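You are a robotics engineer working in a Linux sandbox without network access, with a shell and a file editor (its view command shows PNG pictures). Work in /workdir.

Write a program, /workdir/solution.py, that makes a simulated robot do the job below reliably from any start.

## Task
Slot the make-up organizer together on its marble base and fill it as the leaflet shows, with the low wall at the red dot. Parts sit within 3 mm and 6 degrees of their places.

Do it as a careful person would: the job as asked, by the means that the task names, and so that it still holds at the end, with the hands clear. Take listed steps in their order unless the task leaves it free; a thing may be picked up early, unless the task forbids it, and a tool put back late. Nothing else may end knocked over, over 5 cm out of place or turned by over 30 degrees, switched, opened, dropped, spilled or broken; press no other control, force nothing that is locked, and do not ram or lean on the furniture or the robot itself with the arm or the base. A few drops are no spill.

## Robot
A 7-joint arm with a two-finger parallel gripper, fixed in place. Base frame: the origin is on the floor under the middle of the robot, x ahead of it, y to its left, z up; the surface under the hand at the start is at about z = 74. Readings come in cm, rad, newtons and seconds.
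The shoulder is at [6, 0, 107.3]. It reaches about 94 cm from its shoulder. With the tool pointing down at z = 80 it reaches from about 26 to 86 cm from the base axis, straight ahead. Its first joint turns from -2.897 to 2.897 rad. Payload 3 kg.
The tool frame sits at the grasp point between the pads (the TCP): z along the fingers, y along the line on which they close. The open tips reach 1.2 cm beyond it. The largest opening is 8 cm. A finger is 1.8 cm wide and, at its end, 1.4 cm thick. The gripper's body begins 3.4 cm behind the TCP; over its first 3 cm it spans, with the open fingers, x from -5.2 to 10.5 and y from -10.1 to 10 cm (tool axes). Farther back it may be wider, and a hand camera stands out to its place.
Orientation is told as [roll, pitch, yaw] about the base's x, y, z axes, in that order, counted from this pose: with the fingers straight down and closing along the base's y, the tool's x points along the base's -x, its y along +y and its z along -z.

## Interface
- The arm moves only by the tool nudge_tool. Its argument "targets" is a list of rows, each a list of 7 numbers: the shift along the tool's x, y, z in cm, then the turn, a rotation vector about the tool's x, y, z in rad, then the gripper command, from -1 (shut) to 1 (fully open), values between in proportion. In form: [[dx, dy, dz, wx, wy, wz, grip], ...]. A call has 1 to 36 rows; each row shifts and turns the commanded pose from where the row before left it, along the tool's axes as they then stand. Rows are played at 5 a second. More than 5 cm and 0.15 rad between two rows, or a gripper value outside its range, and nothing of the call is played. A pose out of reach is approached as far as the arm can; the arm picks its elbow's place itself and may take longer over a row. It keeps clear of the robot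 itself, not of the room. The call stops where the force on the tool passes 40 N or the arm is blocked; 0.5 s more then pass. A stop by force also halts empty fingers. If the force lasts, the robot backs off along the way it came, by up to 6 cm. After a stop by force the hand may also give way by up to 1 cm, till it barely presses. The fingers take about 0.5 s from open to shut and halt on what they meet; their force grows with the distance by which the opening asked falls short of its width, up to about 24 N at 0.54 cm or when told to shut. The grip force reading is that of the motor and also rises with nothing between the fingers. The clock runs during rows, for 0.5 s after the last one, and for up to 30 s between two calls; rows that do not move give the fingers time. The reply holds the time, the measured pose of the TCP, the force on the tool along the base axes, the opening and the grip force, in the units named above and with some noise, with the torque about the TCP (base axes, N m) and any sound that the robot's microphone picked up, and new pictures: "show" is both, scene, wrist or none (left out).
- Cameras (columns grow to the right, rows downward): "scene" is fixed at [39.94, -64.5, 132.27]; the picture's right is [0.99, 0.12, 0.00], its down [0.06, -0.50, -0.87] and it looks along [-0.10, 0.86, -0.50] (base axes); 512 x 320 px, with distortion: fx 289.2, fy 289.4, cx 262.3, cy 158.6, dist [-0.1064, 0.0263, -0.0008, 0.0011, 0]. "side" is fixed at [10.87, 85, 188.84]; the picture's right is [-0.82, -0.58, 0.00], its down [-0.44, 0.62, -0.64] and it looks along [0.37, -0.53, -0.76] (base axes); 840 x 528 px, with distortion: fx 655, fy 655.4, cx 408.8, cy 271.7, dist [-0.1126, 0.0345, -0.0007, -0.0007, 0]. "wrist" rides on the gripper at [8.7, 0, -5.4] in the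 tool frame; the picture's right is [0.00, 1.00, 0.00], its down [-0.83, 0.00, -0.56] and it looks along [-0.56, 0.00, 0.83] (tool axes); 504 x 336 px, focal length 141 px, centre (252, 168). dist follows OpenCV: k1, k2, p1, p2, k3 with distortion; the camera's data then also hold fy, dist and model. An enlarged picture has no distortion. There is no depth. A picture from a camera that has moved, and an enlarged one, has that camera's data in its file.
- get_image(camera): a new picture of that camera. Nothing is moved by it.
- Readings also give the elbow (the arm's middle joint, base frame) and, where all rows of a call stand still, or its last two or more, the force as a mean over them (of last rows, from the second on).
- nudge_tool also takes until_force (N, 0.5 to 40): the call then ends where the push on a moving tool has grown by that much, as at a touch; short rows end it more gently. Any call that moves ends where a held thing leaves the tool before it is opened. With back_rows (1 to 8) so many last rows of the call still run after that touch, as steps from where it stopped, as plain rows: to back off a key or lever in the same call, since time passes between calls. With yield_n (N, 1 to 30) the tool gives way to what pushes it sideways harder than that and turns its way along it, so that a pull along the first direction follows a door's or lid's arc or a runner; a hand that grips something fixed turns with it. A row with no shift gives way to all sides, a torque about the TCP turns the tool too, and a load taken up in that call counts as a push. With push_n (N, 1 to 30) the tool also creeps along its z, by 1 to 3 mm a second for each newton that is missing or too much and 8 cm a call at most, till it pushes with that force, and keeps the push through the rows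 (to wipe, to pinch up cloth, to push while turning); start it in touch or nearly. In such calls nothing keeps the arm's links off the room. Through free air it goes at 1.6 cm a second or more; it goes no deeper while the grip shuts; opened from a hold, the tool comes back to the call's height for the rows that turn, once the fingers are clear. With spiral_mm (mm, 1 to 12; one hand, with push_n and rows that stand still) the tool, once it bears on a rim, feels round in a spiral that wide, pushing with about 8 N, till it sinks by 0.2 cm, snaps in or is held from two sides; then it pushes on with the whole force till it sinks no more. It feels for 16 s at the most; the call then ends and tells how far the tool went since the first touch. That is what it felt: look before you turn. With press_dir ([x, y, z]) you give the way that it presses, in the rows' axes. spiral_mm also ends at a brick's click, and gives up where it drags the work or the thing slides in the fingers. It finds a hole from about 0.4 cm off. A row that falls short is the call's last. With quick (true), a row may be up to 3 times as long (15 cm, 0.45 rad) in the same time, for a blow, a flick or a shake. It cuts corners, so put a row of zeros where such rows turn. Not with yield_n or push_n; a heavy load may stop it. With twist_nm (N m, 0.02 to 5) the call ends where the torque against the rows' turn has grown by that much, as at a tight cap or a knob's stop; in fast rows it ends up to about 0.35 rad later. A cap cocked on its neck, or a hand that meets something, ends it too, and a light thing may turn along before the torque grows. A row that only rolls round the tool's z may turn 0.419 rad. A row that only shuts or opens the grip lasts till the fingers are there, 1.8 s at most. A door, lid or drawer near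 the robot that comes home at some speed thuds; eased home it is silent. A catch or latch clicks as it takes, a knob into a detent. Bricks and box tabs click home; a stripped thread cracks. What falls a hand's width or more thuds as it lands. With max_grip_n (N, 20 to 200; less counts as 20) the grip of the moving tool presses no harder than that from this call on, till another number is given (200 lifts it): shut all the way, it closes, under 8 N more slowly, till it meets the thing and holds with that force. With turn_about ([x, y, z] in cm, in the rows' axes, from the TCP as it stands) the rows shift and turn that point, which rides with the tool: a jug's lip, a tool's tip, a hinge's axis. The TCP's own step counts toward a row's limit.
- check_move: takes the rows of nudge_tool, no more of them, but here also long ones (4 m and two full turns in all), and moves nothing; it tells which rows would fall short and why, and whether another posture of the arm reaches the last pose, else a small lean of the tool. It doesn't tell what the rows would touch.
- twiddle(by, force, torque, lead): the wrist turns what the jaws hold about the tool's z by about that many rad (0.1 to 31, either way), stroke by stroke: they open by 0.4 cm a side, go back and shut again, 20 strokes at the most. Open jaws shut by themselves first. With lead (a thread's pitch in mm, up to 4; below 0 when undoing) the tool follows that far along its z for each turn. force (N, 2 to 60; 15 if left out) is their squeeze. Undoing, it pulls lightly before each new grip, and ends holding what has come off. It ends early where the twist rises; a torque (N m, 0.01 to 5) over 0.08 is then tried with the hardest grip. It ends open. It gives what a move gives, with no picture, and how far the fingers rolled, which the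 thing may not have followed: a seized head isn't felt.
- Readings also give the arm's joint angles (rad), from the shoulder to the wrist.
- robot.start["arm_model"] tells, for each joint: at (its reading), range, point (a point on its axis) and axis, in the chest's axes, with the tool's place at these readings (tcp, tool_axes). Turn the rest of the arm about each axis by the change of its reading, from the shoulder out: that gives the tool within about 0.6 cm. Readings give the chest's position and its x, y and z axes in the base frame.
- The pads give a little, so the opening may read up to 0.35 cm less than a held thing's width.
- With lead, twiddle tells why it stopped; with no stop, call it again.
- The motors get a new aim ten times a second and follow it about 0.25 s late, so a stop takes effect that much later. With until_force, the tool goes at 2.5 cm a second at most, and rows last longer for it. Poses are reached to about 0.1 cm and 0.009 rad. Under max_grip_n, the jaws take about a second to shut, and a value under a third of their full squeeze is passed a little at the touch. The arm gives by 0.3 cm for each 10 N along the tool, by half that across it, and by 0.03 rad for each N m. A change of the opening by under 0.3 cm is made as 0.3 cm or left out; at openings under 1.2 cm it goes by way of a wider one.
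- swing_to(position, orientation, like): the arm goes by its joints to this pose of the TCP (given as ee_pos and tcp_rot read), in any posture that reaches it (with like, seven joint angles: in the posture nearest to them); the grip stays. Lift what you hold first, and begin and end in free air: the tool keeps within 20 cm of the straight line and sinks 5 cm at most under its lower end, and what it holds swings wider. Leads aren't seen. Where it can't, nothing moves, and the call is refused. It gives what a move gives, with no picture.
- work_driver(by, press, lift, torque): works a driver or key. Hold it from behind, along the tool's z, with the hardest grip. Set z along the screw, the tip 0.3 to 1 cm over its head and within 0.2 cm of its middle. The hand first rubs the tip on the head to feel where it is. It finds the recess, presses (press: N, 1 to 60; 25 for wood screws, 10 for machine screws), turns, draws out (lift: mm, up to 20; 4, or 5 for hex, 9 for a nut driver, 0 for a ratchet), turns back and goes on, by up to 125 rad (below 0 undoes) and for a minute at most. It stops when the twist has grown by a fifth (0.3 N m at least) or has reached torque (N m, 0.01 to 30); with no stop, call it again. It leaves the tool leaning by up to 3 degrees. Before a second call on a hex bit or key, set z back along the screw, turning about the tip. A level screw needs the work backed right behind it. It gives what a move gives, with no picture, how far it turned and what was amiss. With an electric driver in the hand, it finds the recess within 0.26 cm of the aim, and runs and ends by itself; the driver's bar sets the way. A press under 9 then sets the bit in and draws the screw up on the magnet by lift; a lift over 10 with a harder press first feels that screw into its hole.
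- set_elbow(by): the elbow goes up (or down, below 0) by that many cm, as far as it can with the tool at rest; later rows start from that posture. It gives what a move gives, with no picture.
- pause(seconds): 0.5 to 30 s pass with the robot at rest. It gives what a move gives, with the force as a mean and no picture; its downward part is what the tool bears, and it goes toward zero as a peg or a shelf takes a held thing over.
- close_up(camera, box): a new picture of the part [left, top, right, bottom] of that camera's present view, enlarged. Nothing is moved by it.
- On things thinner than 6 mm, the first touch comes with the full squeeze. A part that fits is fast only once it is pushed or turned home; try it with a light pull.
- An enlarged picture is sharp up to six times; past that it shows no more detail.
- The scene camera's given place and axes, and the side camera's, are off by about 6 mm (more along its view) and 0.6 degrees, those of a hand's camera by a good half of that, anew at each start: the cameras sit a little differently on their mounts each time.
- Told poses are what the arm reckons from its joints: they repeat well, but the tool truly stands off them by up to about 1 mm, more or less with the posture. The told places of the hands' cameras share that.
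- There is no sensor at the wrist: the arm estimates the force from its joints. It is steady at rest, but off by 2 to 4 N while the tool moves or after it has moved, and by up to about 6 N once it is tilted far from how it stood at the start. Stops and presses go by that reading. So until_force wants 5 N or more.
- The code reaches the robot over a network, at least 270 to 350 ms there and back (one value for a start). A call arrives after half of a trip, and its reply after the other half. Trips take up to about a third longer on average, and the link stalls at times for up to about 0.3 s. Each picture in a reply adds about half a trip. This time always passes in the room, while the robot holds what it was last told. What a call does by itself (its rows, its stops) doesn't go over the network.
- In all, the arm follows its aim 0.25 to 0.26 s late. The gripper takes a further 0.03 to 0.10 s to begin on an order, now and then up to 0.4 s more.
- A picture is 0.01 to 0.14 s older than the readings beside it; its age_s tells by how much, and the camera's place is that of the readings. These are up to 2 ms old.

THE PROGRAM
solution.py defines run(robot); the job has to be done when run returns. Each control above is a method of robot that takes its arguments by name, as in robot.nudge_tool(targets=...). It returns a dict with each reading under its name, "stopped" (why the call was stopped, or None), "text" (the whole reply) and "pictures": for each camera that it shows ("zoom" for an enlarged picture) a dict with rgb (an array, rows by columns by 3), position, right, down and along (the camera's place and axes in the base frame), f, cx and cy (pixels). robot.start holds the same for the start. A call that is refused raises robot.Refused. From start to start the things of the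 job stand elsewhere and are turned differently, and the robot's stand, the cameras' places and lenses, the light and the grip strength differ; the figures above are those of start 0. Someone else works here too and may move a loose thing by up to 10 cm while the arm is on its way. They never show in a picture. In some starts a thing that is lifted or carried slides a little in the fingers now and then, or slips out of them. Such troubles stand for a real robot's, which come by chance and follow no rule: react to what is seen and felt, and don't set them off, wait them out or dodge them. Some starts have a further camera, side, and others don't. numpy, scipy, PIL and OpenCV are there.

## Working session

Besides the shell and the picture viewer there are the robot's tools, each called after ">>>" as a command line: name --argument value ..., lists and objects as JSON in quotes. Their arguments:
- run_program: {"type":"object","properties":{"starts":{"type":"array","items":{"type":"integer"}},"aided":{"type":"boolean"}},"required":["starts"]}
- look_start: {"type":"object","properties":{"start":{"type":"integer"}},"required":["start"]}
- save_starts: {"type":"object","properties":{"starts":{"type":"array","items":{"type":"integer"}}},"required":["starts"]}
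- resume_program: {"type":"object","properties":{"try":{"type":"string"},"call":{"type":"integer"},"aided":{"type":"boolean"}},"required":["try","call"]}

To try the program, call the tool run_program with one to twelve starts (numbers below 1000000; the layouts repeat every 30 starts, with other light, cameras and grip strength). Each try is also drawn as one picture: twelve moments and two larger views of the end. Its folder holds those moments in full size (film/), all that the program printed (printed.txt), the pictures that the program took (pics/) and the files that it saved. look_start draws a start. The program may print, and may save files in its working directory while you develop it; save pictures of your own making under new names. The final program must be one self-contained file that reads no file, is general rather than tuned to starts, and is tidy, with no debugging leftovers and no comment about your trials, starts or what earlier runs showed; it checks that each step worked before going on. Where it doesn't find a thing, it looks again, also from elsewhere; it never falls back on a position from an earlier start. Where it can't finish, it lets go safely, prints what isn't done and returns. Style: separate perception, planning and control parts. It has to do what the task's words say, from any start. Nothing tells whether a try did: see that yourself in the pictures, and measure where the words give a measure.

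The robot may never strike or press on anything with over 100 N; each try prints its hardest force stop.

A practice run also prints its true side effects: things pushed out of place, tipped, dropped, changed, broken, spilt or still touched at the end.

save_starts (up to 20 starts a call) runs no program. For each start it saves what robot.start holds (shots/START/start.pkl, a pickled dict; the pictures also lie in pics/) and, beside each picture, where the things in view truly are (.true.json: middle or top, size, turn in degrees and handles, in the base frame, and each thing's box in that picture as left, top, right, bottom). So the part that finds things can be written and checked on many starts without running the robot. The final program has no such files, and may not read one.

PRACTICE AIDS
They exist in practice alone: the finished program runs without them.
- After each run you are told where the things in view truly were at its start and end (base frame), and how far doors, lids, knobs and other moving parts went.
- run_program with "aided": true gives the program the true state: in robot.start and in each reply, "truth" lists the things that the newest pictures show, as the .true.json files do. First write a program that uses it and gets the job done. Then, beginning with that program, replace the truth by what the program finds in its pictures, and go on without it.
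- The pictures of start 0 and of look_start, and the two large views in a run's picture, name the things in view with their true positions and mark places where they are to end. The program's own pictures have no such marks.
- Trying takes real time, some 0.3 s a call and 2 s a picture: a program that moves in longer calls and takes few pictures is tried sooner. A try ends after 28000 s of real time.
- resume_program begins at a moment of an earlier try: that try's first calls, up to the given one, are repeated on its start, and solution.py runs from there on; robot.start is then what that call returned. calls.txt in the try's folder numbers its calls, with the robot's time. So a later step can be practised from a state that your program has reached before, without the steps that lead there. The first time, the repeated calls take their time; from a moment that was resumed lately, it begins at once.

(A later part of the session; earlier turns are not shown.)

```bash
cd /workdir/dev; cat p30_vision.py p35_scene.py p45_site.py
```

```text
# ======================================================================================
# Perception: pictures, and fitting a model's edges to them
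# ======================================================================================

class Camera:
    """A camera's told place, on the tool or in the room, and how far it truly sits off that."""

    def __init__(self, name, picture, carrier=np.eye(4)):
        self.name, self.size = name, np.array(picture["rgb"].shape[1::-1])
        self.f, self.centre = picture["f"], np.array([picture["cx"], picture["cy"]])
        self.barrel = picture.get("dist", (0, 0))[:2]
        self.told_mount = inverse(carrier) @ self.told_pose(picture)
        self.error = np.eye(4)
        self.cast = np.zeros(3)  # the tint that it gives to white

    @staticmethod
    def told_pose(picture):
        u, _, v = np.linalg.svd(np.c_[picture["right"], picture["down"], picture["along"]])
        return pose(picture["position"], u @ v)

    @property
    def mount(self):
        return self.told_mount @ self.error

    def box(self, points, rows=np.inf):
        """The part of the picture, down to some row, that shows these points of its carrier."""
        local = apply(inverse(self.mount), points)
        flat = local[:, :2] / np.maximum(local[:, 2:], 0.5)
        squared = np.minimum((flat ** 2).sum(1, keepdims=True), 3)
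        bent = flat * (1 + self.barrel[0] * squared + self.barrel[1] * squared ** 2)
        pixels, limit = bent * self.f + self.centre, np.minimum(self.size, [np.inf, rows])
        low = np.clip(pixels.min(0) - 3, 0, limit - 30)
        high = np.clip(pixels.max(0) + 3, low + 30, limit)
        return np.round(np.r_[low, high]).astype(int).tolist()


class View:
    """One enlarged picture, with the boxes of the robot that may hide things in it."""

    def __init__(self, picture, camera, robot):
        self.rgb, self.camera, self.robot = picture["rgb"], camera, robot
        self.f, self.centre = picture["f"], np.array([picture["cx"], picture["cy"]]) - 0.5
        self.told = camera.told_pose(picture)
        self.likeness, self._tensors = None, {}

    @property
    def pose(self):
        return self.told @ self.camera.error

    @property
    def eye(self):
        return self.pose[:3, 3]

    def project(self, points):
        """Pixels and depths of points."""
        T = self.pose
        local = (points - T[:3, 3]) @ T[:3, :3]
        depth = np.maximum(local[..., 2], 0.1)
        return local[..., :2] / depth[..., None] * self.f + self.centre, depth

    def contains(self, pixels, margin=2):
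        limit = np.array(self.rgb.shape[1::-1]) - 1 - margin
        return ((pixels > margin) & (pixels < limit)).all(-1)

    def tensor(self, blur):
        """Products of the colour gradients, and the size that mere grain gives them."""
        if blur not in self._tensors:
            smooth = cv2.GaussianBlur(self.rgb.astype("f4"), (0, 0), blur)
            red, green, blue = np.moveaxis(smooth, 2, 0)
            mixed = np.dstack([(red + green + blue) / 3, 1.5 * (red - green), green - blue])
            dx = cv2.Sobel(mixed, cv2.CV_32F, 1, 0, ksize=3)
            dy = cv2.Sobel(mixed, cv2.CV_32F, 0, 1, ksize=3)
            products = np.dstack([(dx * dx).sum(2), (dx * dy).sum(2), (dy * dy).sum(2)])
            light = (cv2.GaussianBlur(mixed[..., 0], (0, 0), 3 * blur) + 25) ** 2
            grain = np.median(((products[..., 0] + products[..., 2]) / light)[::4, ::4])
            self._tensors[blur] = (cv2.GaussianBlur(products, (0, 0), 0.6),
                                   light * np.float32(grain + 4e-4 / blur))
        return self._tensors[blur]


def sample(image, pixels):
    pixels = pixels.astype("f4")
    return cv2.remap(image, pixels[..., 0], pixels[..., 1], cv2.INTER_LINEAR)


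def visible_edges(shape, T, view, cover):
    """The model's edge points that show in the view, with their tangents."""
    local_eye = apply(inverse(T), view.eye)
    rays = unit(local_eye - shape.edges[:, 0])
    facing = np.einsum("nk,nfk->nf", rays, shape.edges[:, 2:]) > 0.01
    outline = facing[:, 0] != facing[:, 1]
    shown = np.where(shape.sharp, facing.any(1), outline)
    points, tangents, face, other_face = np.moveaxis(shape.edges[shown], 1, 0)
    inward = -(face + other_face) / (1 + (face * other_face).sum(1, keepdims=True))
    grazing = unit(np.cross(tangents, rays[shown]))
    grazing *= -np.sign((grazing * inward).sum(1, keepdims=True))
    outward = np.where(outline[shown, None], grazing, -unit(inward))
    points = points + shape.fillets[shown, None] * (inward + outward)
    shown = ~shape.boxes.grown(-0.24).hide(points, local_eye)
    points, tangents = apply(T, points[shown]), tangents[shown] @ T[:3, :3].T
    shown = view.contains(view.project(points)[0], 4)
    points, tangents = points[shown], tangents[shown]
    shown = ~cover.hide(points, view.eye)
    return points[shown], tangents[shown]


class EdgeMatch:
    """Pairs a model's edge points with the nearest strong edges of a picture."""

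    def __init__(self, shape, T, view, cover, reach):
        self.points, tangents = visible_edges(shape, T, view, cover)
        self.count = len(self.points)
        if not self.count:
            return
        pixels, depth = view.project(self.points)
        along = unit(view.project(self.points + 0.01 * tangents)[0] - pixels)
        normal = along[:, ::-1] * [1, -1]
        self.scale = view.f / depth
        span = np.maximum(reach * self.scale, 2.0)
        steps = np.linspace(-1, 1, 25)
        blur = 0.7 if np.median(span) < 10 else 1.4 if np.median(span) < 24 else 2.8
        probes = pixels[:, None] + normal[:, None] * (span[:, None] * steps)[..., None]
        products, grain = view.tensor(blur)
        xx, xy, yy = np.moveaxis(sample(products, probes), 2, 0) / sample(grain, pixels[:, None])
        nx, ny = normal.T[..., None]
        across = nx * nx * xx + 2 * nx * ny * xy + ny * ny * yy
        strength = np.sqrt(np.maximum(3 * across - 2 * (xx + yy), 0))
        peak = (strength[:, 1:-1] >= strength[:, :-2]) & (strength[:, 1:-1] > strength[:, 2:])
        merit = peak * strength[:, 1:-1] ** 0.7 * np.exp(-steps[1:-1] ** 2)
        best, rows = merit.argmax(1) + 1, np.arange(self.count)
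        before, top, after = (strength[rows, best + k] for k in (-1, 0, 1))
        bend = np.minimum(before - 2 * top + after, -1e-6)
        between = np.clip(0.5 * (before - after) / bend, -0.5, 0.5)
        self.offset = (steps[best] + between * (steps[1] - steps[0])) * span
        self.weight = (merit.max(1) > 0) * np.clip((top - 1.5) / 4, 0, 1)
        self.spread = 0.5 + np.maximum(0.02, 0.3 * reach) * self.scale
        lateral = np.c_[normal, -(normal * (pixels - view.centre)).sum(1) / view.f]
        self.gradient = lateral @ view.pose[:3, :3].T * self.scale[:, None]

    def rows(self, origin):
        """How the offsets change with a twist about this origin."""
        return np.c_[self.gradient, np.cross(self.points - origin, self.gradient)]

    def hits(self):
        return self.weight * np.exp(-0.5 * (self.offset / (0.6 + 0.05 * self.scale)) ** 2)


def robust_step(rows, matches, information, pull):
    """The step that best meets the edges found and a Gaussian expectation."""
    offset, weight, spread = (np.concatenate([getattr(match, name) for match in matches])
                              for name in ("offset", "weight", "spread"))
    step = np.zeros(rows.shape[1])
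    for _ in range(4):
        miss = (offset - rows @ step) / spread
        weighted = rows.T * (0.3 * weight / spread ** 2 / (1 + miss ** 2))
        step = np.linalg.solve(weighted @ rows + information, weighted @ offset + pull)
    return step


def expectation(sigmas, axes=np.eye(3)):
    """The information matrix of a pose known to these sigmas along and about the axes."""
    both = np.kron(np.eye(2), axes)
    return both @ np.diag(np.asarray(sigmas, float) ** -2.0) @ both.T


def edge_matches(shape, T, views, cover, reach):
    matches = [EdgeMatch(shape, T, view, cover + view.robot, reach) for view in views]
    return [match for match in matches if match.count]


def edge_hits(shape, T, views, cover, reach=0.12):
    """For each edge point in sight, how surely the pictures have an edge right there."""
    matches = edge_matches(shape, T, views, cover, reach)
    return np.concatenate([match.hits() for match in matches] + [[]])


def fit_edges(shape, T, views, information, reaches, cover, expected=None):
    """Refines a pose, looking for edges within ever shorter reaches."""
    expected = T if expected is None else expected
    for reach in reaches:
        matches = edge_matches(shape, T, views, cover, reach)
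        if sum(match.count for match in matches) < 8:
            break
        rows = np.concatenate([match.rows(T[:3, 3]) for match in matches])
        pull = information @ twist_between(T, expected)
        T = twisted(T, robust_step(rows, matches, information, pull))
    return T
def plan_view(view, z, low, high, cell):
    """The picture laid flat on a level: rows run along x, columns along y."""
    xs, ys = (np.arange(a, b, cell) for a, b in zip(low, high))
    grid = np.stack(np.meshgrid(xs, ys, [z], indexing="ij"), -1)[:, :, 0]
    pixels = view.project(grid)[0]
    return sample(view.rgb, pixels).astype("f4"), view.contains(pixels), grid


def spot_base(view, table, cell=0.3):
    """The likeliest pose of the base: a bright slab with three dark grooves and a red dot."""
    flat, seen, grid = plan_view(view, table + MAT_HEIGHT + BASE_HEIGHT,
                                 view.eye[:2] - 50, view.eye[:2] + 50, cell)
    light = np.log(flat.mean(2) + 15)
    light[~seen] = np.median(light[seen])
    detail = cv2.GaussianBlur(light, (0, 0), 1.0) - cv2.GaussianBlur(light, (0, 0), 6.0)
    redness = cv2.GaussianBlur(np.log((flat[..., 0] + 15) / (flat[..., 1] + 15)), (0, 0), 1.0)
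    ticks = np.arange(-50, 51) * cell
    offsets = np.stack(np.meshgrid(ticks, ticks, [0], indexing="ij"), -1)[:, :, 0]
    found = []
    for yaw in np.arange(0, math.pi, math.pi / 45):
        R = turn(Z * yaw)
        x, y, _ = np.moveaxis(np.abs(offsets @ R), 2, 0)
        groove = (y < 9.8) & (np.minimum(x, np.abs(x - PITCH)) < 0.3)
        drawing = ((x < 8) & (y < 11)) - 1.5 * groove.astype("f4")
        drawing = cv2.GaussianBlur(drawing, (0, 0), 1.0) - cv2.GaussianBlur(drawing, (0, 0), 6.0)
        scores = cv2.matchTemplate(detail, drawing.astype("f4"), cv2.TM_CCORR_NORMED)
        row, column = np.add(np.unravel_index(scores.argmax(), scores.shape), 50)
        ends = [np.round([row, column] - sign * 6.95 / cell * R[:2, 0]).astype(int)
                for sign in (1, -1)]
        if redness[tuple(ends[1])] > redness[tuple(ends[0])]:
            R = turn(Z * (yaw + math.pi))
        found.append((scores.max(), pose(grid[row, column], R)))
    return max(found, key=lambda item: item[0])[1]


def calibrate_wrist(camera, base, T, views, fingers, finger_views, reaches):
    """Finds the camera's true place on the hand together with the base's pose."""
    information = np.zeros((12, 12))
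    information[:6, :6] = expectation([0.25, 0.25, 0.4] + [0.005] * 3)
    information[6:, 6:] = expectation([3, 3, 0.3, 0.002, 0.002, 0.2])
    expected = T
    for reach in reaches:
        rows, matches = [], []
        for view in views + finger_views:
            on_base = view in views
            tool = view.told @ inverse(camera.told_mount)
            match = (EdgeMatch(base, T, view, view.robot, reach) if on_base else
                     EdgeMatch(fingers, tool, view, Boxes(), reach))
            if match.count:
                of_camera = -match.rows(view.eye) @ np.kron(np.eye(2), view.pose[:3, :3])
                rows.append(np.c_[of_camera, match.rows(T[:3, 3]) * on_base])
                matches.append(match)
        pull = information @ np.r_[-twist_between(np.eye(4), camera.error),
                                   twist_between(T, expected)]
        step = robust_step(np.concatenate(rows), matches, information, pull)
        camera.error = camera.error @ twisted(np.eye(4), step[:6])
        T = twisted(T, step[6:])
    return T, float(np.concatenate([match.hits() for match in matches]).mean())
def colour_cast(base, views):
    """The tint that the camera gives to the white marble."""
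    points = apply(base, np.random.default_rng(0).uniform([-7, -10, 0], [7, 10, 0], (300, 3)))
    values = [tints(sample(view.rgb, view.project(points)[0][None])[0]) for view in views]
    return np.median(np.concatenate(values), 0) * [1, 1, 0]


def best_fit(shape, starts, views, information, reaches, cover):
    """Of fits from several starts, the one that finds most edges, and the share of them found."""
    fits = [fit_edges(shape, T, views, information, reaches, cover) for T in starts]
    hits = [edge_hits(shape, T, views, cover, max(reaches[-1], 0.12)) for T in fits]
    shares = [found.sum() / (len(found) + 5) for found in hits]
    return fits[int(np.argmax(shares))], max(shares)


def calibrate_fixed(camera, shape, T, views, cover):
    """Finds a fixed camera's true place from how it shows a shape that is known to be at T."""
    told = camera.told_mount
    starts = [shifted(T, told[:3, :3] @ [x, y, 0])
              for x, y in itertools.product((0, -1.5, 1.5), repeat=2)]
    shown, share = best_fit(shape, starts, views, expectation([1.2] * 3 + [0.012] * 3),
                            [1.2, 0.7, 0.4, 0.25, 0.15, 0.12], cover)
    camera.error = inverse(told) @ T @ inverse(shown) @ told
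    return share


def find_furniture(base, views):
    """The mat, the rack and the stand lie around the base."""
    cover = (base_shape().boxes + Boxes.spanning([-11.5, 17, -0.5], [14, 35, 4])).at(base)
    information = expectation([1, 1, 0.03, 0.001, 0.001, 0.02])
    T, share = best_fit(furniture_shape(), [base], views, information, [0.3, 0.15], cover)
    if share > 0.4:
        return T, share
    starts = [shifted(base, [x, y, 0]) for x, y in itertools.product((0, -2, 2, -4, 4), repeat=2)]
    return best_fit(furniture_shape(), starts, views, information, [1.2, 0.6, 0.3, 0.15], cover)


def find_leaflet(furniture, views):
    """The leaflet stands along the mat's far edge."""
    starts = [furniture @ pose([x, y, -BASE_HEIGHT - MAT_HEIGHT])
              for x in (17.8, 19, 20.2) for y in np.arange(-4.8, 5, 1.2)]
    return best_fit(leaflet_shape(), starts, views, expectation([2, 2, 0.05, 0.002, 0.01, 0.05]),
                    [1.2, 0.7, 0.4, 0.2, 0.15], Boxes())


def find_walls(kinds, furniture, views, cover):
    """Which wall stands how in each slot of the rack, beginning with the nearest slot."""
    found, wanted = [], list(kinds)
    for slot in RACK_SLOTS:
        sightings = []
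        for kind in dict.fromkeys(wanted):
            for yaw in (math.pi / 2, -math.pi / 2)[:2 // len(kind.symmetries)]:
                T = furniture @ pose(slot + Z * kind.height / 2, turn(Z * yaw))
                sightings.append(refit(kind, T, views, cover, [0.15, 0.1, 0.05, 0.02, 0.003, 0.004]))
        best = max(sightings, key=lambda sighting: sighting.evidence, default=None)
        if best is not None and best.convincing:
            wanted.remove(best.kind)
            found.append(best)
            cover += best.kind.shape.boxes.at(best.pose)
    return found


def refit(kind, T, views, cover, sigmas):
    """Fits a part that should be at T, give or take these sigmas in its own axes."""
    reaches = [reach for reach in (0.6, 0.4, 0.25) if reach < 2.5 * max(sigmas[:3])]
    cover = cover.grown(-0.08)
    T = fit_edges(kind.shape, T, views, expectation(sigmas, T[:3, :3]),
                  reaches + [0.15, 0.08, 0.05], cover)
    return judge(kind, T, views, cover)


def fit_held(kind, T, tool, views, cover):
    """Fits a part that should be at T between the fingers, but may have slid or swung there."""
    def fit(start, play, reaches):
        information = expectation([play, 0.02, play, 0.006, 0.15 * play, 0.006], tool[:3, :3])
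        fitted = fit_edges(kind.shape, start, views, information, reaches, cover)
        return judge(kind, fitted, views, cover)

    firm = fit(T, 0.05, [0.15, 0.08, 0.05, 0.03])
    starts = [tool @ pose([x, 0, z], turn(Y * swing)) @ inverse(tool) @ T for x, z, swing in
              itertools.product((-0.5, 0, 0.5), (0, 0.6, 1.2), (-0.25, -0.1, 0, 0.1, 0.25))]
    slid = max((fit(start, 0.3, [0.35, 0.2, 0.12]) for start in starts),
               key=lambda sighting: sighting.evidence)
    slid = fit(slid.pose, 0.3, [0.08, 0.05, 0.03])
    LOG('  held firm %.2f %.2f %.1f' % (firm.colour, firm.edges, firm.evidence), twist_between(inverse(tool) @ T, inverse(tool) @ firm.pose)[[0, 1, 2, 4]], 'slid %.2f %.2f %.1f' % (slid.colour, slid.edges, slid.evidence), twist_between(inverse(tool) @ T, inverse(tool) @ slid.pose)[[0, 1, 2, 4]])  #DEV
    return slid if slid.edges > firm.edges + 0.04 and slid.evidence > firm.evidence + 2 else firm


def clear_views(part, views, cover, least=0.4):
    """The views that show at least this share of what the part turns towards them."""
    def shown(view):
        points = apply(part.pose, part.kind.skin.points)
        facing = ((view.eye - points) * (part.kind.skin.normals @ part.pose[:3, :3].T)).sum(1) > 0
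        points = points[facing]
        return (view.contains(view.project(points)[0])
                & ~(cover + view.robot).hide(points, view.eye)).mean()

    return [view for view in views if shown(view) >= least]
```

```bash
cd /workdir/dev; cat p50_arm.py p60_plan.py
```

```text
# ======================================================================================
# Planning: the arm's kinematics
# ======================================================================================

def _about(axis, angles):
    """Rotation matrices about the y (1) or z (2) axis, for an array of angles."""
    angles = np.asarray(angles, float)
    i, j = (axis + 1) % 3, (axis + 2) % 3
    R = np.zeros(angles.shape + (3, 3))
    R[..., axis, axis] = 1
    R[..., i, i] = R[..., j, j] = np.cos(angles)
    R[..., j, i] = np.sin(angles)
    R[..., i, j] = -R[..., j, i]
    return R


class Arm:
    """Closed-form kinematics of the seven joints, and balls that cover the links."""

    UPPER = np.array([8.25, 0, 31.6])
    FORE = np.array([-8.25, 0, 38.4])
    WRIST = np.array([-8.8, 0, 0])
    HAND = np.array([0, 0, 20.7])
    # Balls as x, y, z, radius: in the frames after the fourth, fifth and sixth joint.
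    BALLS = (
        np.array([[0, -4, 0, 7], [0, 4, 0, 7], [-8.25, 0, 6, 6.5], [-8.25, 0, 12, 6.2]]),
        np.array([[0, 0, -22, 6], [0, 4, -17, 5.2], [0, 8, -12, 3.8], [0, 9, -7, 3.8],
                  [0, 8.5, 0, 5.2], [0, 4, 0, 5.6]]),
        np.array([[0, 0, 0, 4.9], [-4.4, 0, 0, 4.9], [-8.8, 0, 1, 5], [-8.8, 0, -4, 5],
                  [-8.8, 0, 5.5, 4.8]]),
    )

    def __init__(self, start):
        model = start["arm_model"]
        self.shoulder = np.array(start["chest position"]) + model["point"][0]
        self.low, self.high = np.array(model["range"]).T

    def _frames(self, q):
        q = np.asarray(q, float)
        R3 = _about(2, q[..., 0]) @ _about(1, q[..., 1]) @ _about(2, q[..., 2])
        R4 = R3 @ _about(1, q[..., 3])
        R5 = R4 @ _about(2, q[..., 4])
        R6 = R5 @ _about(1, q[..., 5])
        elbow = self.shoulder + R3 @ self.UPPER
        wrist = elbow + R4 @ self.FORE
        return (elbow, R4), (wrist, R5), (wrist, R6)

    def tool(self, q):
        """The tool's pose at these joint angles."""
        wrist, R6 = self._frames(q)[2]
        return pose(wrist + R6 @ (self.WRIST + self.HAND), R6 @ _about(2, q[6]))

    def balls(self, q):
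        """Centres and radii of the balls that cover the elbow, forearm and wrist."""
        centres = [origin[..., None, :] + local[:, :3] @ np.swapaxes(R, -1, -2)
                   for (origin, R), local in zip(self._frames(q), self.BALLS)]
        return np.concatenate(centres, axis=-2), np.concatenate(self.BALLS)[:, 3]

    def may_reach(self, T):
        """A quick test that rules out poses beyond the stretched arm."""
        offset = (T[:3, 3] - self.shoulder) @ T[:3, :3] - self.HAND
        wrist = math.hypot(math.hypot(*offset[:2]) + self.WRIST[0], offset[2])
        return wrist < np.linalg.norm(self.UPPER) + np.linalg.norm(self.FORE) - 0.4

    def postures(self, T):
        """All sampled postures that put the tool at T, as rows of joint angles."""
        q7 = np.arange(self.low[6], self.high[6], 0.04)
        R6 = T[:3, :3] @ _about(2, -q7)
        reach = T[:3, 3] - R6 @ (self.WRIST + self.HAND) - self.shoulder
        upper, fore = np.linalg.norm(self.UPPER), np.linalg.norm(self.FORE)
        cosine = ((reach ** 2).sum(1) - upper ** 2 - fore ** 2) / (2 * upper * fore)
        near = np.abs(cosine) < 1
        if not near.any():
            return np.zeros((0, 7))
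        q7, R6, reach = q7[near], R6[near], reach[near]
        q4 = self.straight + np.arccos(cosine[near])
        in4 = _about(1, -q4) @ self.UPPER + self.FORE
        in6 = times(np.swapaxes(R6, 1, 2), reach)
        ratio = in4[:, 2] / np.hypot(in6[:, 0], in6[:, 2])
        solvable = np.abs(ratio) < 1
        found = []
        for sign in (1, -1):
            q6 = sign * np.arccos(np.clip(ratio, -1, 1)) - np.arctan2(in6[:, 0], in6[:, 2])
            q6 = (q6 + 1.5) % math.tau - 1.5
            in5 = times(_about(1, q6), in6)
            q5 = np.arctan2(in4[:, 1], in4[:, 0]) - np.arctan2(in5[:, 1], in5[:, 0])
            q5 = (q5 + math.pi) % math.tau - math.pi
            R3 = R6 @ _about(1, -q6) @ _about(2, -q5) @ _about(1, -q4)
            for side in (1, -1):
                q1 = np.arctan2(side * R3[:, 1, 2], side * R3[:, 0, 2])
                q2 = side * np.arccos(np.clip(R3[:, 2, 2], -1, 1))
                q3 = np.arctan2(side * R3[:, 2, 1], -side * R3[:, 2, 0])
                found.append(np.c_[q1, q2, q3, q4, q5, q6, q7][solvable])
        found = np.concatenate(found)
        return found[((found > self.low) & (found < self.high)).all(1)]

    @property
    def straight(self):
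        """The elbow's angle at full stretch."""
        return math.atan2(self.UPPER[0], self.UPPER[2]) - math.atan2(self.FORE[0], self.FORE[2])
# ======================================================================================
# Planning: grasps, places and ways between them
# ======================================================================================

@dataclass
class Goal:
    """A pose of a part, the way up that frees it, and from how high it may be let go."""
    pose: np.ndarray
    lift: float = 2.5
    drop: float = 0.0
    cost: float = 0.0
    actual: np.ndarray = None  # where the part is, if the closing fingers are to turn it first


@dataclass
class Dock:
    """A pose at which a part is taken or left, and the ways there with and without it."""
    tool: np.ndarray
    bare: np.ndarray
    laden: np.ndarray
    posture: np.ndarray
    opening: float
    cost: float
    goal: Goal


@dataclass
class Move:
    part: Part
    grasp: Grasp
    take: Dock
    leave: Dock
    step: Step = None  # none where the part is only put down elsewhere


def shortfall(gap, wanted):
    """A cost that grows as a gap gets smaller than wanted."""
    return np.maximum(0, 1 - gap / wanted) ** 2


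class Planner:
    STEEPEST = math.radians(72)
    LEAVING_GAPS = (0.4, 0.8, 1.25)  # beside the open pads, the best first

    def __init__(self, arm, scene):
        self.arm, self.scene = arm, scene

    def arm_gaps(self, postures, obstacles):
        centres, radii = self.arm.balls(postures)
        tall = obstacles.only(obstacles.tops > (centres[..., 2] - radii).min() - 4)
        return np.minimum((tall.distance(centres) - radii).min(-1), 4.0)

    def posture(self, T, obstacles, near=None, pull=0.0):
        """The most comfortable posture for a pose that keeps the arm clear, and its cost."""
        Q = self.arm.postures(T)
        slack = np.minimum(Q - self.arm.low, self.arm.high - Q)
        bend = Q[:, 3] - self.arm.straight
        cost = (0.5 * Q[:, 2] ** 2 + 0.15 * Q[:, 4] ** 2 + 3 * shortfall(slack, 0.45).sum(1)
                + 6 * shortfall(bend, 0.8))
        if near is not None:
            cost += pull * ((Q - near) ** 2).sum(1)
        order = [i for i in np.argsort(cost) if slack[i].min() > 0.07 and bend[i] > 0.22][:40]
        if not order:
            return None, np.inf
        gaps = self.arm_gaps(Q[order], obstacles)
        cost = np.where(gaps > 0.8, cost[order] + 5 * shortfall(gaps, 4), np.inf)
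        return (Q[order][cost.argmin()] if np.isfinite(cost.min()) else None), cost.min()

    def follows(self, T, posture, obstacles):
        """Whether the arm gets from a posture to a pose nearby without a flip."""
        q, _ = self.posture(T, obstacles, posture, 8)
        return q is not None and np.abs(q - posture).max() < 0.8

    @staticmethod
    def crowding(poses, opening, obstacles):
        """The cost of the hand's nearness to the obstacles at these poses."""
        fingers = finger_boxes(opening).along(poses).gap(obstacles, 0.8)
        if fingers < 0.1:
            return np.inf
        body = (HAND_BODY + HAND_CAMERA).along(poses).gap(obstacles, 1.6)
        return np.inf if body < 0.35 else 2 * shortfall(fingers, 0.8) + 3 * shortfall(body, 1.6)

    def dock(self, part, grasp, goal, obstacles, gaps):
        """The best way to have the hand at a part's pose; gaps are those beside the open pads."""
        tool = shifted(goal.pose, Z * goal.drop) @ grasp.tool
        laden = shifted(tool, Z * (goal.lift - goal.drop))
        if not (self.arm.may_reach(tool)
                and np.isfinite(self.crowding([tool], grasp.width + 2 * min(gaps), obstacles))):
            return None
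        posture, cost = self.posture(tool, obstacles)
        if posture is None or not self.follows(laden, posture, obstacles):
            return None
        cost += self.crowding(poses_between(tool, laden, 1.0), grasp.width, obstacles)
        own = part.kind.shape.boxes.at(goal.pose if goal.actual is None else goal.actual)
        best = None
        for (rank, gap), (extra, way) in itertools.product(
                enumerate(gaps), ((0, -tool[:3, 2]), (0.4, unit(Z - tool[:3, 2])), (0.8, Z))):
            if best is not None and best.cost < cost + extra + 0.7 * rank:
                continue
            opening, bare = min(grasp.width + 2 * gap, 8.0), shifted(tool, 7 * way)
            path = [tool] + poses_between(tool, bare, 1.2)
            total = cost + extra + 0.7 * rank + self.crowding(path, opening, obstacles)
            if (total < (best.cost if best else np.inf)
                    and (HAND_BODY + HAND_CAMERA).along(path).gap(own) > 0.3
                    and finger_boxes(opening).along(path).gap(own) > 0.25
                    and finger_boxes(opening).at(bare).gap(own) > 0.8
                    and self.follows(bare, posture, obstacles)):
                best = Dock(tool, bare, laden, posture, opening, total, goal)
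        return best

    def options(self, grasp, goals, symmetries):
        """The goals in all their turns that could suit a grasp, the likeliest first."""
        found = []
        for goal in goals:
            poses = goal.pose @ symmetries
            leans = np.arccos(np.clip(-poses[:, 2, :3] @ grasp.tool[:3, 2], -1, 1))
            found += [replace(goal, pose=T, cost=goal.cost + 2 * lean ** 2)
                      for T, lean in zip(poses, leans) if lean < self.STEEPEST]
        return sorted(found, key=lambda goal: goal.cost)

    def best_dock(self, part, grasp, options, obstacles, gaps, limit=np.inf):
        best = None
        for goal in options:
            if goal.cost >= limit:
                break
            dock = self.dock(part, grasp, goal, obstacles, gaps)
            if dock is not None and dock.cost + goal.cost < limit:
                dock.cost += goal.cost
                best, limit = dock, dock.cost
        return best

    def release(self, part, grasp, goals, symmetries):
        """The best dock at which to leave a part that is held so."""
        return self.best_dock(part, grasp, self.options(grasp, goals, symmetries),
                              self.scene.obstacles(part), self.LEAVING_GAPS)

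    def sources(self, part, rough):
        """The poses at which a part can be gripped; a rough grip turns it as the fingers close."""
        T, shape = part.pose, part.kind.shape
        around, lift = self.scene.obstacles(part), 1.3
        while lift < 7 and shape.boxes.at(shifted(T, Z * lift)).gap(around) < 0.2:
            lift += 0.4
        if not rough:
            return [Goal(T, lift + 1.2)]
        if part.kind.flat:
            top = pose(Z * (part.kind.height / 2 - 0.8))
            poses = [T @ top @ pose(rotation=turn(X * lean)) @ inverse(top)
                     for lean in (0.07, -0.07, 0.14, -0.14, 0.21, -0.21)]
        else:
            poses = [twisted(T, np.r_[0, 0, 0, Z * sign * yaw])
                     for yaw in (0.17, 0.35, 0.52, 0.68) for sign in (1, -1)]
        weight = 12 if part.kind.flat else 3
        return [Goal(turned, lift + 1.2, cost=weight * gap_between(T, turned)[1], actual=T)
                for turned in poses]

    def transfer(self, part, goals, ignoring=(), rough=False):
        """The grasp and the two docks that best bring a part to one of the goals."""
        kind, obstacles = part.kind, self.scene.obstacles(part, *ignoring)
        gaps = (0.6, 0.4) if kind.flat else (1.6, 1.1) if rough else (1.1, 0.6, 0.35)
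        sources, candidates = self.sources(part, rough), []
        for grasp in kind.grasps:
            here = [goal for goal in self.options(grasp, sources, kind.symmetries)
                    if self.arm.may_reach(goal.pose @ grasp.tool)]
            there = here and self.options(grasp, goals, kind.symmetries)
            if there:
                candidates.append((grasp.cost + here[0].cost + there[0].cost, grasp, here, there))
        best, limit = None, np.inf
        for bound, grasp, here, there in sorted(candidates, key=lambda item: item[0]):
            if bound + 0.5 >= limit:
                break
            take = self.best_dock(part, grasp, here, obstacles, gaps,
                                  limit - grasp.cost - there[0].cost)
            leave = take and self.best_dock(part, grasp, there, obstacles, self.LEAVING_GAPS,
                                            limit - grasp.cost - take.cost)
            if leave:
                best, limit = Move(part, grasp, take, leave), grasp.cost + take.cost + leave.cost
        return best

    @staticmethod
    def seat_goals(step, seat):
        """A holder's cell leaves no room for fingers, so it may slide down the last bit."""
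        drops = (0, 0.6, 1.0, 1.4, 1.9) if step.kind.hollow else (0,)
        return [Goal(seat, step.depth + 1.2, drop, 1.2 * drop) for drop in drops]

    def seating(self, part, step, ignoring=()):
        goals = self.seat_goals(step, self.scene.seat(step))
        move = self.transfer(part, goals, ignoring)
        if move is None and part.kind.flat:
            move = self.transfer(part, goals, ignoring, rough=True)
        return move and replace(move, step=step)

    def shifting(self, part, ignoring=()):
        """A move that leaves a part on a free spot: standing if it can, else lying."""
        for standing, rough in ((True, False), (True, True), (False, False), (False, True)):
            move = self.transfer(part, self.rest_goals(part, standing), ignoring, rough)
            if move:
                return move
        return None

    def in_the_way(self, other, move):
        for dock in (move.take, move.leave):
            path = [dock.tool] + poses_between(dock.tool, dock.bare, 1.2) + [dock.laden]
            if (self.crowding(path, dock.opening, other.boxes) > 2.5
                    or self.arm_gaps(dock.posture[None], other.boxes)[0] < 2):
                return True
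        return False

    def next_move(self, step):
        """The next move towards a step: it may first bring the part nearer or clear the way."""
        loose = self.scene.loose()
        parts = sorted((part for part in loose if part.kind is step.kind),
                       key=lambda part: (part.troubles, np.hypot(*part.pose[:2, 3])))
        awkward = [part for part in parts if not part.handy]
        moves = itertools.chain((self.seating(part, step) for part in parts),
                                (self.shifting(part) for part in awkward))
        move = next(filter(None, moves), None)
        if move:
            return move
        movable = [part for part in loose if not part.kind.flat]
        hopes = itertools.chain((self.seating(part, step, movable) for part in parts),
                                (self.shifting(part, movable) for part in awkward))
        for hope in filter(None, hopes):
            blockers = [part for part in movable
                        if part is not hope.part and self.in_the_way(part, hope)]
            LOG('  blockers', [part.kind.name for part in blockers])  #DEV
            for part in sorted(blockers, key=lambda part: np.hypot(*part.pose[:2, 3])):
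                move = self.shifting(part)
                if move:
                    return move
        return None

    def free_spots(self, part, radius, count=3):
        """Roomy, level places on the table or the mat, within easy reach."""
        low, high = self.scene.region()
        ticks = [np.arange(a + radius + 3, b - radius - 3, 2.0) for a, b in zip(low[:2], high[:2])]
        grid = np.stack(np.meshgrid(*ticks, [0]), -1).reshape(-1, 3)
        grid[:, 2] = self.scene.floor(grid)
        ring = np.c_[circle(radius + 1.5, count=8), np.zeros(8)]
        level = (self.scene.floor(grid[:, None] + ring) == grid[:, 2:]).all(1)
        things = self.scene.obstacles(part)
        room = things.only(things.tops > self.scene.table + MAT_HEIGHT + 0.3).distance(grid + 2 * Z)
        cost = (6 * shortfall(room, radius + 12) + (np.hypot(*grid[:, :2].T) - 55) ** 2 / 200
                + np.linalg.norm(grid - part.pose[:3, 3], axis=1) / 80
                + 8 * shortfall(np.linalg.norm(grid - self.scene.base[:3, 3], axis=1), 32))
        cost[~level | (room < radius + 2.5)] = np.inf
        spots = []
        while len(spots) < count and np.isfinite(cost.min()):
            spots.append((grid[cost.argmin()], cost.min()))
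            cost[np.linalg.norm(grid - spots[-1][0], axis=1) < 10] = np.inf
        return spots

    def rest_goals(self, part, standing):
        """Poses in which a part can be left on the table, to be taken anew."""
        kind = part.kind
        if kind.flat or (standing and kind.sunk):
            return []
        stance = pose(Z * kind.height / 2) if standing else kind.lying
        radius = 0.7 * kind.shape.size[0] if standing else 0.55 * kind.height
        return [Goal(pose(spot, turn(Z * (math.atan2(spot[1], spot[0]) + yaw))) @ stance, cost=cost)
                for spot, cost in self.free_spots(part, radius)
                for yaw in np.arange(2 if standing else 8) * math.pi / 4]

    def viewpoint(self, mount, target, wish, posture, swivel=0.0):
        """A posture high over the table that has the camera on a target, from near a wished place."""
        obstacles, best, least = self.scene.obstacles(), None, np.inf
        outward = unit(wish * [1, 1, 0])
        shifts = [out * outward + side * np.cross(Z, outward) + up * Z for out, side, up in
                  itertools.product((0, -5, 5, -10, 10, -17, 17, -25), (0, -6, 6), (0, 5, 10))]
        for shift in sorted(shifts, key=np.linalg.norm):
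            eye, price = wish + shift, np.linalg.norm(shift) / 4
            if price >= least:
                break
            sight = unit(target - eye)
            price += 2 * obstacles.hide((target - 7 * sight)[None], eye)[0]
            for extra, pitch in itertools.product((0, 0.6, -0.6), (0.3, 0.6)):
                right = turn(Z * (math.atan2(eye[1], eye[0]) + swivel + extra)) @ Y
                right = unit(right - sight * (sight @ right))
                R = np.c_[np.cross(right, sight), right, sight] @ turn(Y * (0.6 - pitch))
                T = pose(eye - R @ mount[:3, 3], R)
                hand = hand_boxes(8).at(T)
                if (np.hypot(*T[:2, 3]) > 27 and hand.corners()[:, 2].min() > self.scene.table + 14
                        and hand.gap(obstacles) > 2.5):
                    q, cost = self.posture(T, obstacles, posture, 0.05)
                    cost += price + abs(extra) + 2 * (pitch - 0.3)
                    if cost < least:
                        best, least = q, cost
        return best

    def passable(self, q0, q1, load, obstacles):
        """Whether the joints can go straight from one posture to another."""
        count = max(2, math.ceil(np.abs(q1 - q0).max() / 0.035))
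        Q = q0 + np.linspace(0, 1, count + 1)[1:-1, None] * (q1 - q0)
        ends = np.array([self.arm.tool(q)[:3, 3] for q in (q0, q1)])
        swept = Boxes()
        for q in Q:
            T = self.arm.tool(q)
            distance = np.linalg.norm(ends - T[:3, 3], axis=1).min()
            if np.hypot(*T[:2, 3]) < 24:
                return False
            swept += load.grown(min(2.5, 0.2 * distance)).at(T)
        return swept.gap(obstacles, 0.5) > 0 and self.arm_gaps(Q, obstacles).min() > 0.6

    def route(self, q0, q1, load, obstacles):
        """Postures by which the hand and its load get from q0 to q1, the last being q1."""
        if self.passable(q0, q1, load, obstacles):
            return [q1]
        ends = [(q, self.arm.tool(q)) for q in (q0, q1)]
        top = max(T[2, 3] for _, T in ends)
        known = {}

        def via(end, rise, pull):
            if (end, rise, pull) not in known:
                q, T = ends[end]
                lifted = shifted(T, np.r_[-pull * unit(T[:2, 3]), top + rise - T[2, 3]])
                found = q
                if gap_between(T, lifted)[0] > 0.5:
                    found = self.posture(lifted, obstacles, q, 2)[0]
                    if found is not None and (np.abs(found - q).max() > 1.2
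                                              or not self.passable(q, found, load, obstacles)):
                        found = None
                known[end, rise, pull] = found
            return known[end, rise, pull]

        choices = itertools.product((0, 3, 6, 10, 15, 22, 30), (0, 6, 14), (0, 6, 14))
        for rise, first, second in sorted(choices, key=lambda c: 2 * c[0] + c[1] + c[2]):
            a, b = via(0, rise, first), via(1, rise, second)
            if a is not None and b is not None and self.passable(a, b, load, obstacles):
                return [q for q in (a, b) if q is not q0 and q is not q1] + [q1]
        return None
```

```bash
cd /workdir/dev; cat p70_control.py p75_survey.py
```

```text
# ======================================================================================
# Control: the hand and its camera
# ======================================================================================

class Trouble(Exception):
    """A step went wrong in a way that another try may mend."""


class Hand:
    def __init__(self, robot):
        self.robot, self.arm = robot, Arm(robot.start)
        self.grip = min(robot.start["opening"] / 4 - 1, 1)
        self.held, self.in_hand = None, None  # a part, and its pose in the tool's frame
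        self.note(robot.start)
        self.camera = Camera("wrist", robot.start["pictures"]["wrist"], self.tool)
        self.room_camera = Camera("scene", robot.start["pictures"]["scene"])

    def note(self, reply):
        rotation = Rotation.from_euler("xyz", reply["tcp_rot"]).as_matrix() @ TOOL_DOWN
        self.tool, self.joints = pose(reply["ee_pos"], rotation), np.array(reply["joint angles"])
        self.opening, self.force = reply["opening"], np.array(reply["force"])
        self.stopped = reply.get("stopped")
        if self.held:
            self.held.pose = self.tool @ self.in_hand
        self.reply = reply  #DEV

    def hold(self, part, T):
        """Notes that a part, which is now at T, rides with the tool."""
        self.held, self.in_hand, part.pose = part, inverse(self.tool) @ T, T

    @property
    def load(self):
        """The boxes of the hand and of what it holds, in the tool's frame."""
        boxes = hand_boxes(self.opening)
        return boxes + self.held.kind.shape.boxes.at(self.in_hand) if self.held else boxes

    def rows(self, poses):
        steps = [inverse(A) @ B for A, B in zip([self.tool] + poses, poses)]
        return [[*step[:3, 3], *turn_vector(step[:3, :3]), self.grip] for step in steps]

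    def play(self, rows, **options):
        """Plays rows of any number. Returns whether they all ran."""
        for first in range(0, len(rows), 36):
            targets = [[float(value) for value in row] for row in rows[first:first + 36]]
            self.note(self.robot.nudge_tool(targets=targets, **options))
            if self.stopped:
                LOG('stopped', self.stopped, self.force)  #DEV
                return False
        return True

    def glide(self, T, step=1.5, **options):
        """Moves the tool in a straight line."""
        return self.play(self.rows(poses_between(self.tool, T, step)), **options)

    def shift(self, offset, step=1.5, **options):
        return self.glide(shifted(self.tool, offset), step, **options)

    def settle(self, T):
        """Goes as near to a pose close by as the arm's steps of 1 mm and half a degree allow."""
        for attempt in range(7):
            miss = twist_between(self.tool, T)
            if attempt < 4 and np.abs(miss[3:]).max() > 0.0058:
                moved = self.glide(T, 1.0)
            elif np.abs(miss[:3]).max() > 0.058:
                moved = self.shift(np.round(miss[:3], 1) * (np.abs(miss[:3]) > 0.058), 1.0)
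            else:
                break
            if not moved:
                return False
        return True

    def swing(self, posture, splits=3):
        """Goes by the joints to a posture, in shorter stretches if the robot refuses the whole."""
        T = self.arm.tool(posture)
        orientation = Rotation.from_matrix(T[:3, :3] @ TOOL_DOWN).as_euler("xyz")
        try:
            self.note(self.robot.swing_to(position=T[:3, 3].tolist(), like=posture.tolist(),
                                          orientation=orientation.tolist()))
        except self.robot.Refused:
            LOG('  refused', self.joints, posture)  #DEV
            return (splits > 0 and self.swing((self.joints + posture) / 2, splits - 1)
                    and self.swing(posture, splits - 1))
        if self.stopped or np.abs(self.joints - posture).max() > .15:  #DEV
            LOG('  swing', self.stopped, self.joints - posture)  #DEV
        return not self.stopped

    def open_to(self, opening):
        self.grip = float(np.clip(opening / 4 - 1, -1, 1))
        self.play([[0] * 6 + [self.grip]])

    def rest(self, seconds=0.5):
        self.note(self.robot.pause(seconds=seconds))

    def close_up(self, camera, box, robot):
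        reply = self.robot.close_up(camera=camera.name, box=box)
        return View(reply["pictures"]["zoom"], camera, robot)

    def picture(self, points, rows=215):
        """An enlarged view of the part of the wrist picture in which the points lie."""
        return self.close_up(self.camera, self.camera.box(apply(inverse(self.tool), points), rows),
                             (finger_boxes(self.opening) + HAND_BODY).at(self.tool))

    def room_picture(self, points):
        """The same from the camera that is fixed in the room."""
        centres, radii = self.arm.balls(self.joints)
        links = Boxes(centres, [np.eye(3)] * len(radii), np.outer(radii, [0.9] * 3))
        return self.close_up(self.room_camera, self.room_camera.box(points),
                             links + hand_boxes(self.opening).grown(0.15).at(self.tool))
# ======================================================================================
# Control: travelling and looking
# ======================================================================================

class Scout:
    """Takes the camera about and keeps the scene up to date."""

    def __init__(self, hand, planner, steps):
        self.hand, self.planner, self.scene, self.steps = hand, planner, planner.scene, steps
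        self.last_seen = []  # where parts went missing
        self.rounds = 0

    def travel(self, posture):
        """Goes to a posture, keeping the hand and what it holds clear of everything."""
        hand, obstacles = self.hand, self.scene.obstacles(self.hand.held)
        for _ in range(3):
            way = self.planner.route(hand.joints, posture, hand.load, obstacles)
            if way is not None:
                break
            LOG('  no route', hand.tool[:3, 3])  #DEV
            hand.shift(4 * Z - 2 * unit(hand.tool[:3, 3] * [1, 1, 0]), 1.0, until_force=12)
        if way is None or not all(hand.swing(q) for q in way):
            raise Trouble("the arm found no way")

    def go_to(self, T, like):
        """Travels to a pose of the tool, in a posture like the given one."""
        posture, _ = self.planner.posture(T, self.scene.obstacles(self.hand.held), like, 8)
        if posture is None:
            raise Trouble("a pose is out of reach")
        self.travel(posture)
        shift, angle = gap_between(self.hand.tool, T)
        if (shift > 0.4 or angle > 0.03) and not self.hand.glide(T, 1.0, until_force=12):
            raise Trouble("the hand met something")
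        self.hand.rest()

    def look(self, target, offset, points, swivel=0.0):
        """The view of these points from about this offset from a target, if it can be had."""
        posture = self.planner.viewpoint(self.hand.camera.mount, target, target + offset,
                                         self.hand.joints, swivel)
        if posture is None:
            LOG('  no viewpoint', target, offset)  #DEV
            return []
        self.travel(posture)
        self.hand.rest()
        return [self.hand.picture(points)]

    def look_around(self, target, radius):
        """Views of a place from three sides, which differ from call to call."""
        self.rounds += 1
        bearing = math.atan2(target[1], target[0]) + 0.4 * (self.rounds % 3 - 1)
        points = target + box_corners([-radius, -radius, -2], [radius, radius, 6])
        scale = np.clip(0.55 + 0.025 * radius, 0.75, 1.05)
        offsets = scale * np.array([[-15, -14, 32], [-15, 14, 32], [3, 0, 35]]) @ turn(Z * bearing).T
        return sum((self.look(target, offset, points) for offset in offsets), [])

    def find_base(self):
        """Finds the base, and with it the camera's true place on the hand and its tint."""
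        hand, scene = self.hand, self.scene
        for y in (8, -20, 36, 0, 20):
            target = np.array([62, y, scene.table])
            views = self.look(target, [-14, 0, 42], target + box_corners([-32, -38, 0], [28, 38, 0]))
            if not views:
                continue
            T, share = best_fit(scene.base_shape, [spot_base(views[0], scene.table)], views,
                                expectation([2, 2, 0.05, 0.002, 0.002, 0.1]), [1, 0.6, 0.3, 0.2], Boxes())
            LOG('spotted', T[:3, 3], '%.2f' % share)  #DEV
            if share < 0.25:
                continue
            fingers = [hand.picture(apply(hand.tool, box_corners(
                [-0.5, side * 3.8, -0.9], [1.2, side * 5.8, 1.5])), 288) for side in (1, -1)]
            outline, close = apply(T, box_corners([-9, -12, -2], [9, 12, 0])), []
            for offset, swivel in (([-3, 0, 27], 0), ([-17, 0, 22], 0),
                                   ([-4, -13, 24], 1.1), ([-4, 13, 24], -1.1)):
                close += self.look(T[:3, 3], offset, outline, swivel)
            T, share = calibrate_wrist(hand.camera, scene.base_shape, T, close,
                                       finger_shape(hand.opening), fingers,
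                                       [1, 0.7, 0.5, 0.3, 0.2, 0.1, 0.06, 0.06])
            LOG('base', T[:3, 3], '%.2f' % share, twist_between(np.eye(4), hand.camera.error))  #DEV
            if share > 0.4 and len(close) > 2:
                scene.base, hand.camera.cast = T, colour_cast(T, close)
                return views
            hand.camera.error = np.eye(4)
        raise Trouble("the base was not found")

    def find_walls(self, furniture):
        scene, views = self.scene, []
        centre = apply(furniture, np.mean(RACK_SLOTS, 0) + 3 * Z)
        for offset in ([-18, -3, 24], [-5, -14, 24], [2, -2, 26], [-16, 10, 24], [-10, -6, 28]):
            near = self.look(centre, offset, centre + box_corners([-14, -8, -3], [2, 8, 4]))
            if near:
                views += near + [self.hand.picture(centre + box_corners([2, -11, -3], [15, 11, 4]))]
            if len(views) >= 6:
                kinds = [step.kind for step in self.steps if step.kind.flat]
                found = find_walls(kinds, furniture, views, scene.obstacles())
                if len(found) == len(kinds):
                    break
        if len(views) >= 6:
            scene.parts += [Part(sighting.kind, sighting.pose) for sighting in found]
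            LOG('walls', *['%s %.2f %.2f' % (s.kind.name[0], s.colour, s.edges) for s in found])  #DEV

    def zones(self, rows):
        return [apply(self.scene.base, [x, y, 0]) for k, y in enumerate(rows)
                for x in (-19, 16)[::1 - k % 2 * 2]]

    def survey(self):
        """Finds everything on the table, keeping high till that is done."""
        scene = self.scene
        views = self.find_base()
        scene.furnish(scene.base)
        scene.fixtures["leaflet"] = leaflet_shape().boxes.grown([3, 6, 1]).at(
            scene.base @ pose([19, 0, -2.6]))
        outline, from_room = apply(scene.base, box_corners([-11, -14, -2], [11, 14, 0])), []
        for zone in self.zones((-2, -40)):
            views += self.look_around(zone, 19)
            from_room.append(self.hand.room_picture(outline))
        DUMP('cal', base=scene.base, views=from_room + [self.hand.room_picture(apply(scene.base, box_corners([-15, -39, -2], [17, 39, 0])))])  #DEV
        self.room_share = calibrate_fixed(self.hand.room_camera, scene.base_shape, scene.base, from_room, Boxes())
        self.hand.room_camera.cast = colour_cast(scene.base, from_room)
        LOG('room %.2f' % self.room_share, twist_between(np.eye(4), self.hand.room_camera.error)); SHOW('room', from_room, [(scene.base_shape, scene.base)])  #DEV
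        furniture, share = find_furniture(scene.base, views)
        scene.furnish(furniture)
        leaflet, seen = find_leaflet(furniture, views)
        LOG('furniture', twist_between(scene.base, furniture), '%.2f' % share, 'leaflet', twist_between(furniture, leaflet), '%.2f' % seen)  #DEV
        if seen > 0.25:
            scene.fixtures["leaflet"] = leaflet_shape().boxes.at(leaflet)
        self.find_walls(furniture)
        self.collect(views, *scene.region(apply(scene.base, [0, -20, 0]), 45))

    def missing(self):
        kinds = [step.kind for step in self.steps]
        for part in self.scene.parts:
            kinds.remove(part.kind)
        return kinds

    def collect(self, views, low, high):
        """Adds the missing parts that these views show in a region."""
        while self.missing():
            found = find_parts(self.missing(), views, self.scene, low, high)
            if not found:
                break
            self.scene.parts += [Part(sighting.kind, sighting.pose) for sighting in found]
            for s in found:  #DEV
                LOG('  found', s.kind.name, s.pose[:3, 3], 'tilt %.0f c%.2f e%.2f' % (math.degrees(tilt_of(s.pose)), s.colour, s.edges))  #DEV

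    def lose(self, part, place=None):
        LOG('  lost', part.kind.name, part.pose[:3, 3])  #DEV
        self.scene.parts.remove(part)
        self.last_seen.append(part.pose[:3, 3] if place is None else place)

    def review(self, views):
        """Measures anew the parts that the views show well, and drops those that have gone."""
        scene = self.scene
        for part in list(scene.parts):
            if part is self.hand.held or scene.locked(part):
                continue
            cover = scene.obstacles(part)
            clear = clear_views(part, views, cover, 0.12 if part.step else 0.4)
            if len(clear) < 2:
                continue
            sighting = refit(part.kind, part.pose, clear, cover, [0.2, 0.2, 0.2, 0.03, 0.03, 0.03])
            LOG('  review', part.kind.name, 'c%.2f e%.2f' % (sighting.colour, sighting.edges), twist_between(part.pose, sighting.pose))  #DEV
            if not (sighting.convincing or sighting.possible and (part.step or part.kind.flat)):
                self.lose(part)
                continue
            part.pose = sighting.pose
            if part.step and not scene.in_place(part, part.step):
                LOG('  unseated', part.kind.name)  #DEV
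                part.step = None

    def search(self):
        """Looks for missing parts: where they were last seen, then all over the table."""
        places = [(place, radius) for radius in (13, 21) for place in self.last_seen]
        for place, radius in places + [(zone, 19) for zone in self.zones((-40, -2, 38))]:
            if not self.missing():
                break
            place = np.r_[place[:2], self.scene.table + 3]
            views = self.look_around(place, radius)
            SHOW('search', views, [])  #DEV
            self.review(views)
            self.collect(views, *self.scene.region(place, radius + 4))
        self.last_seen = []
```

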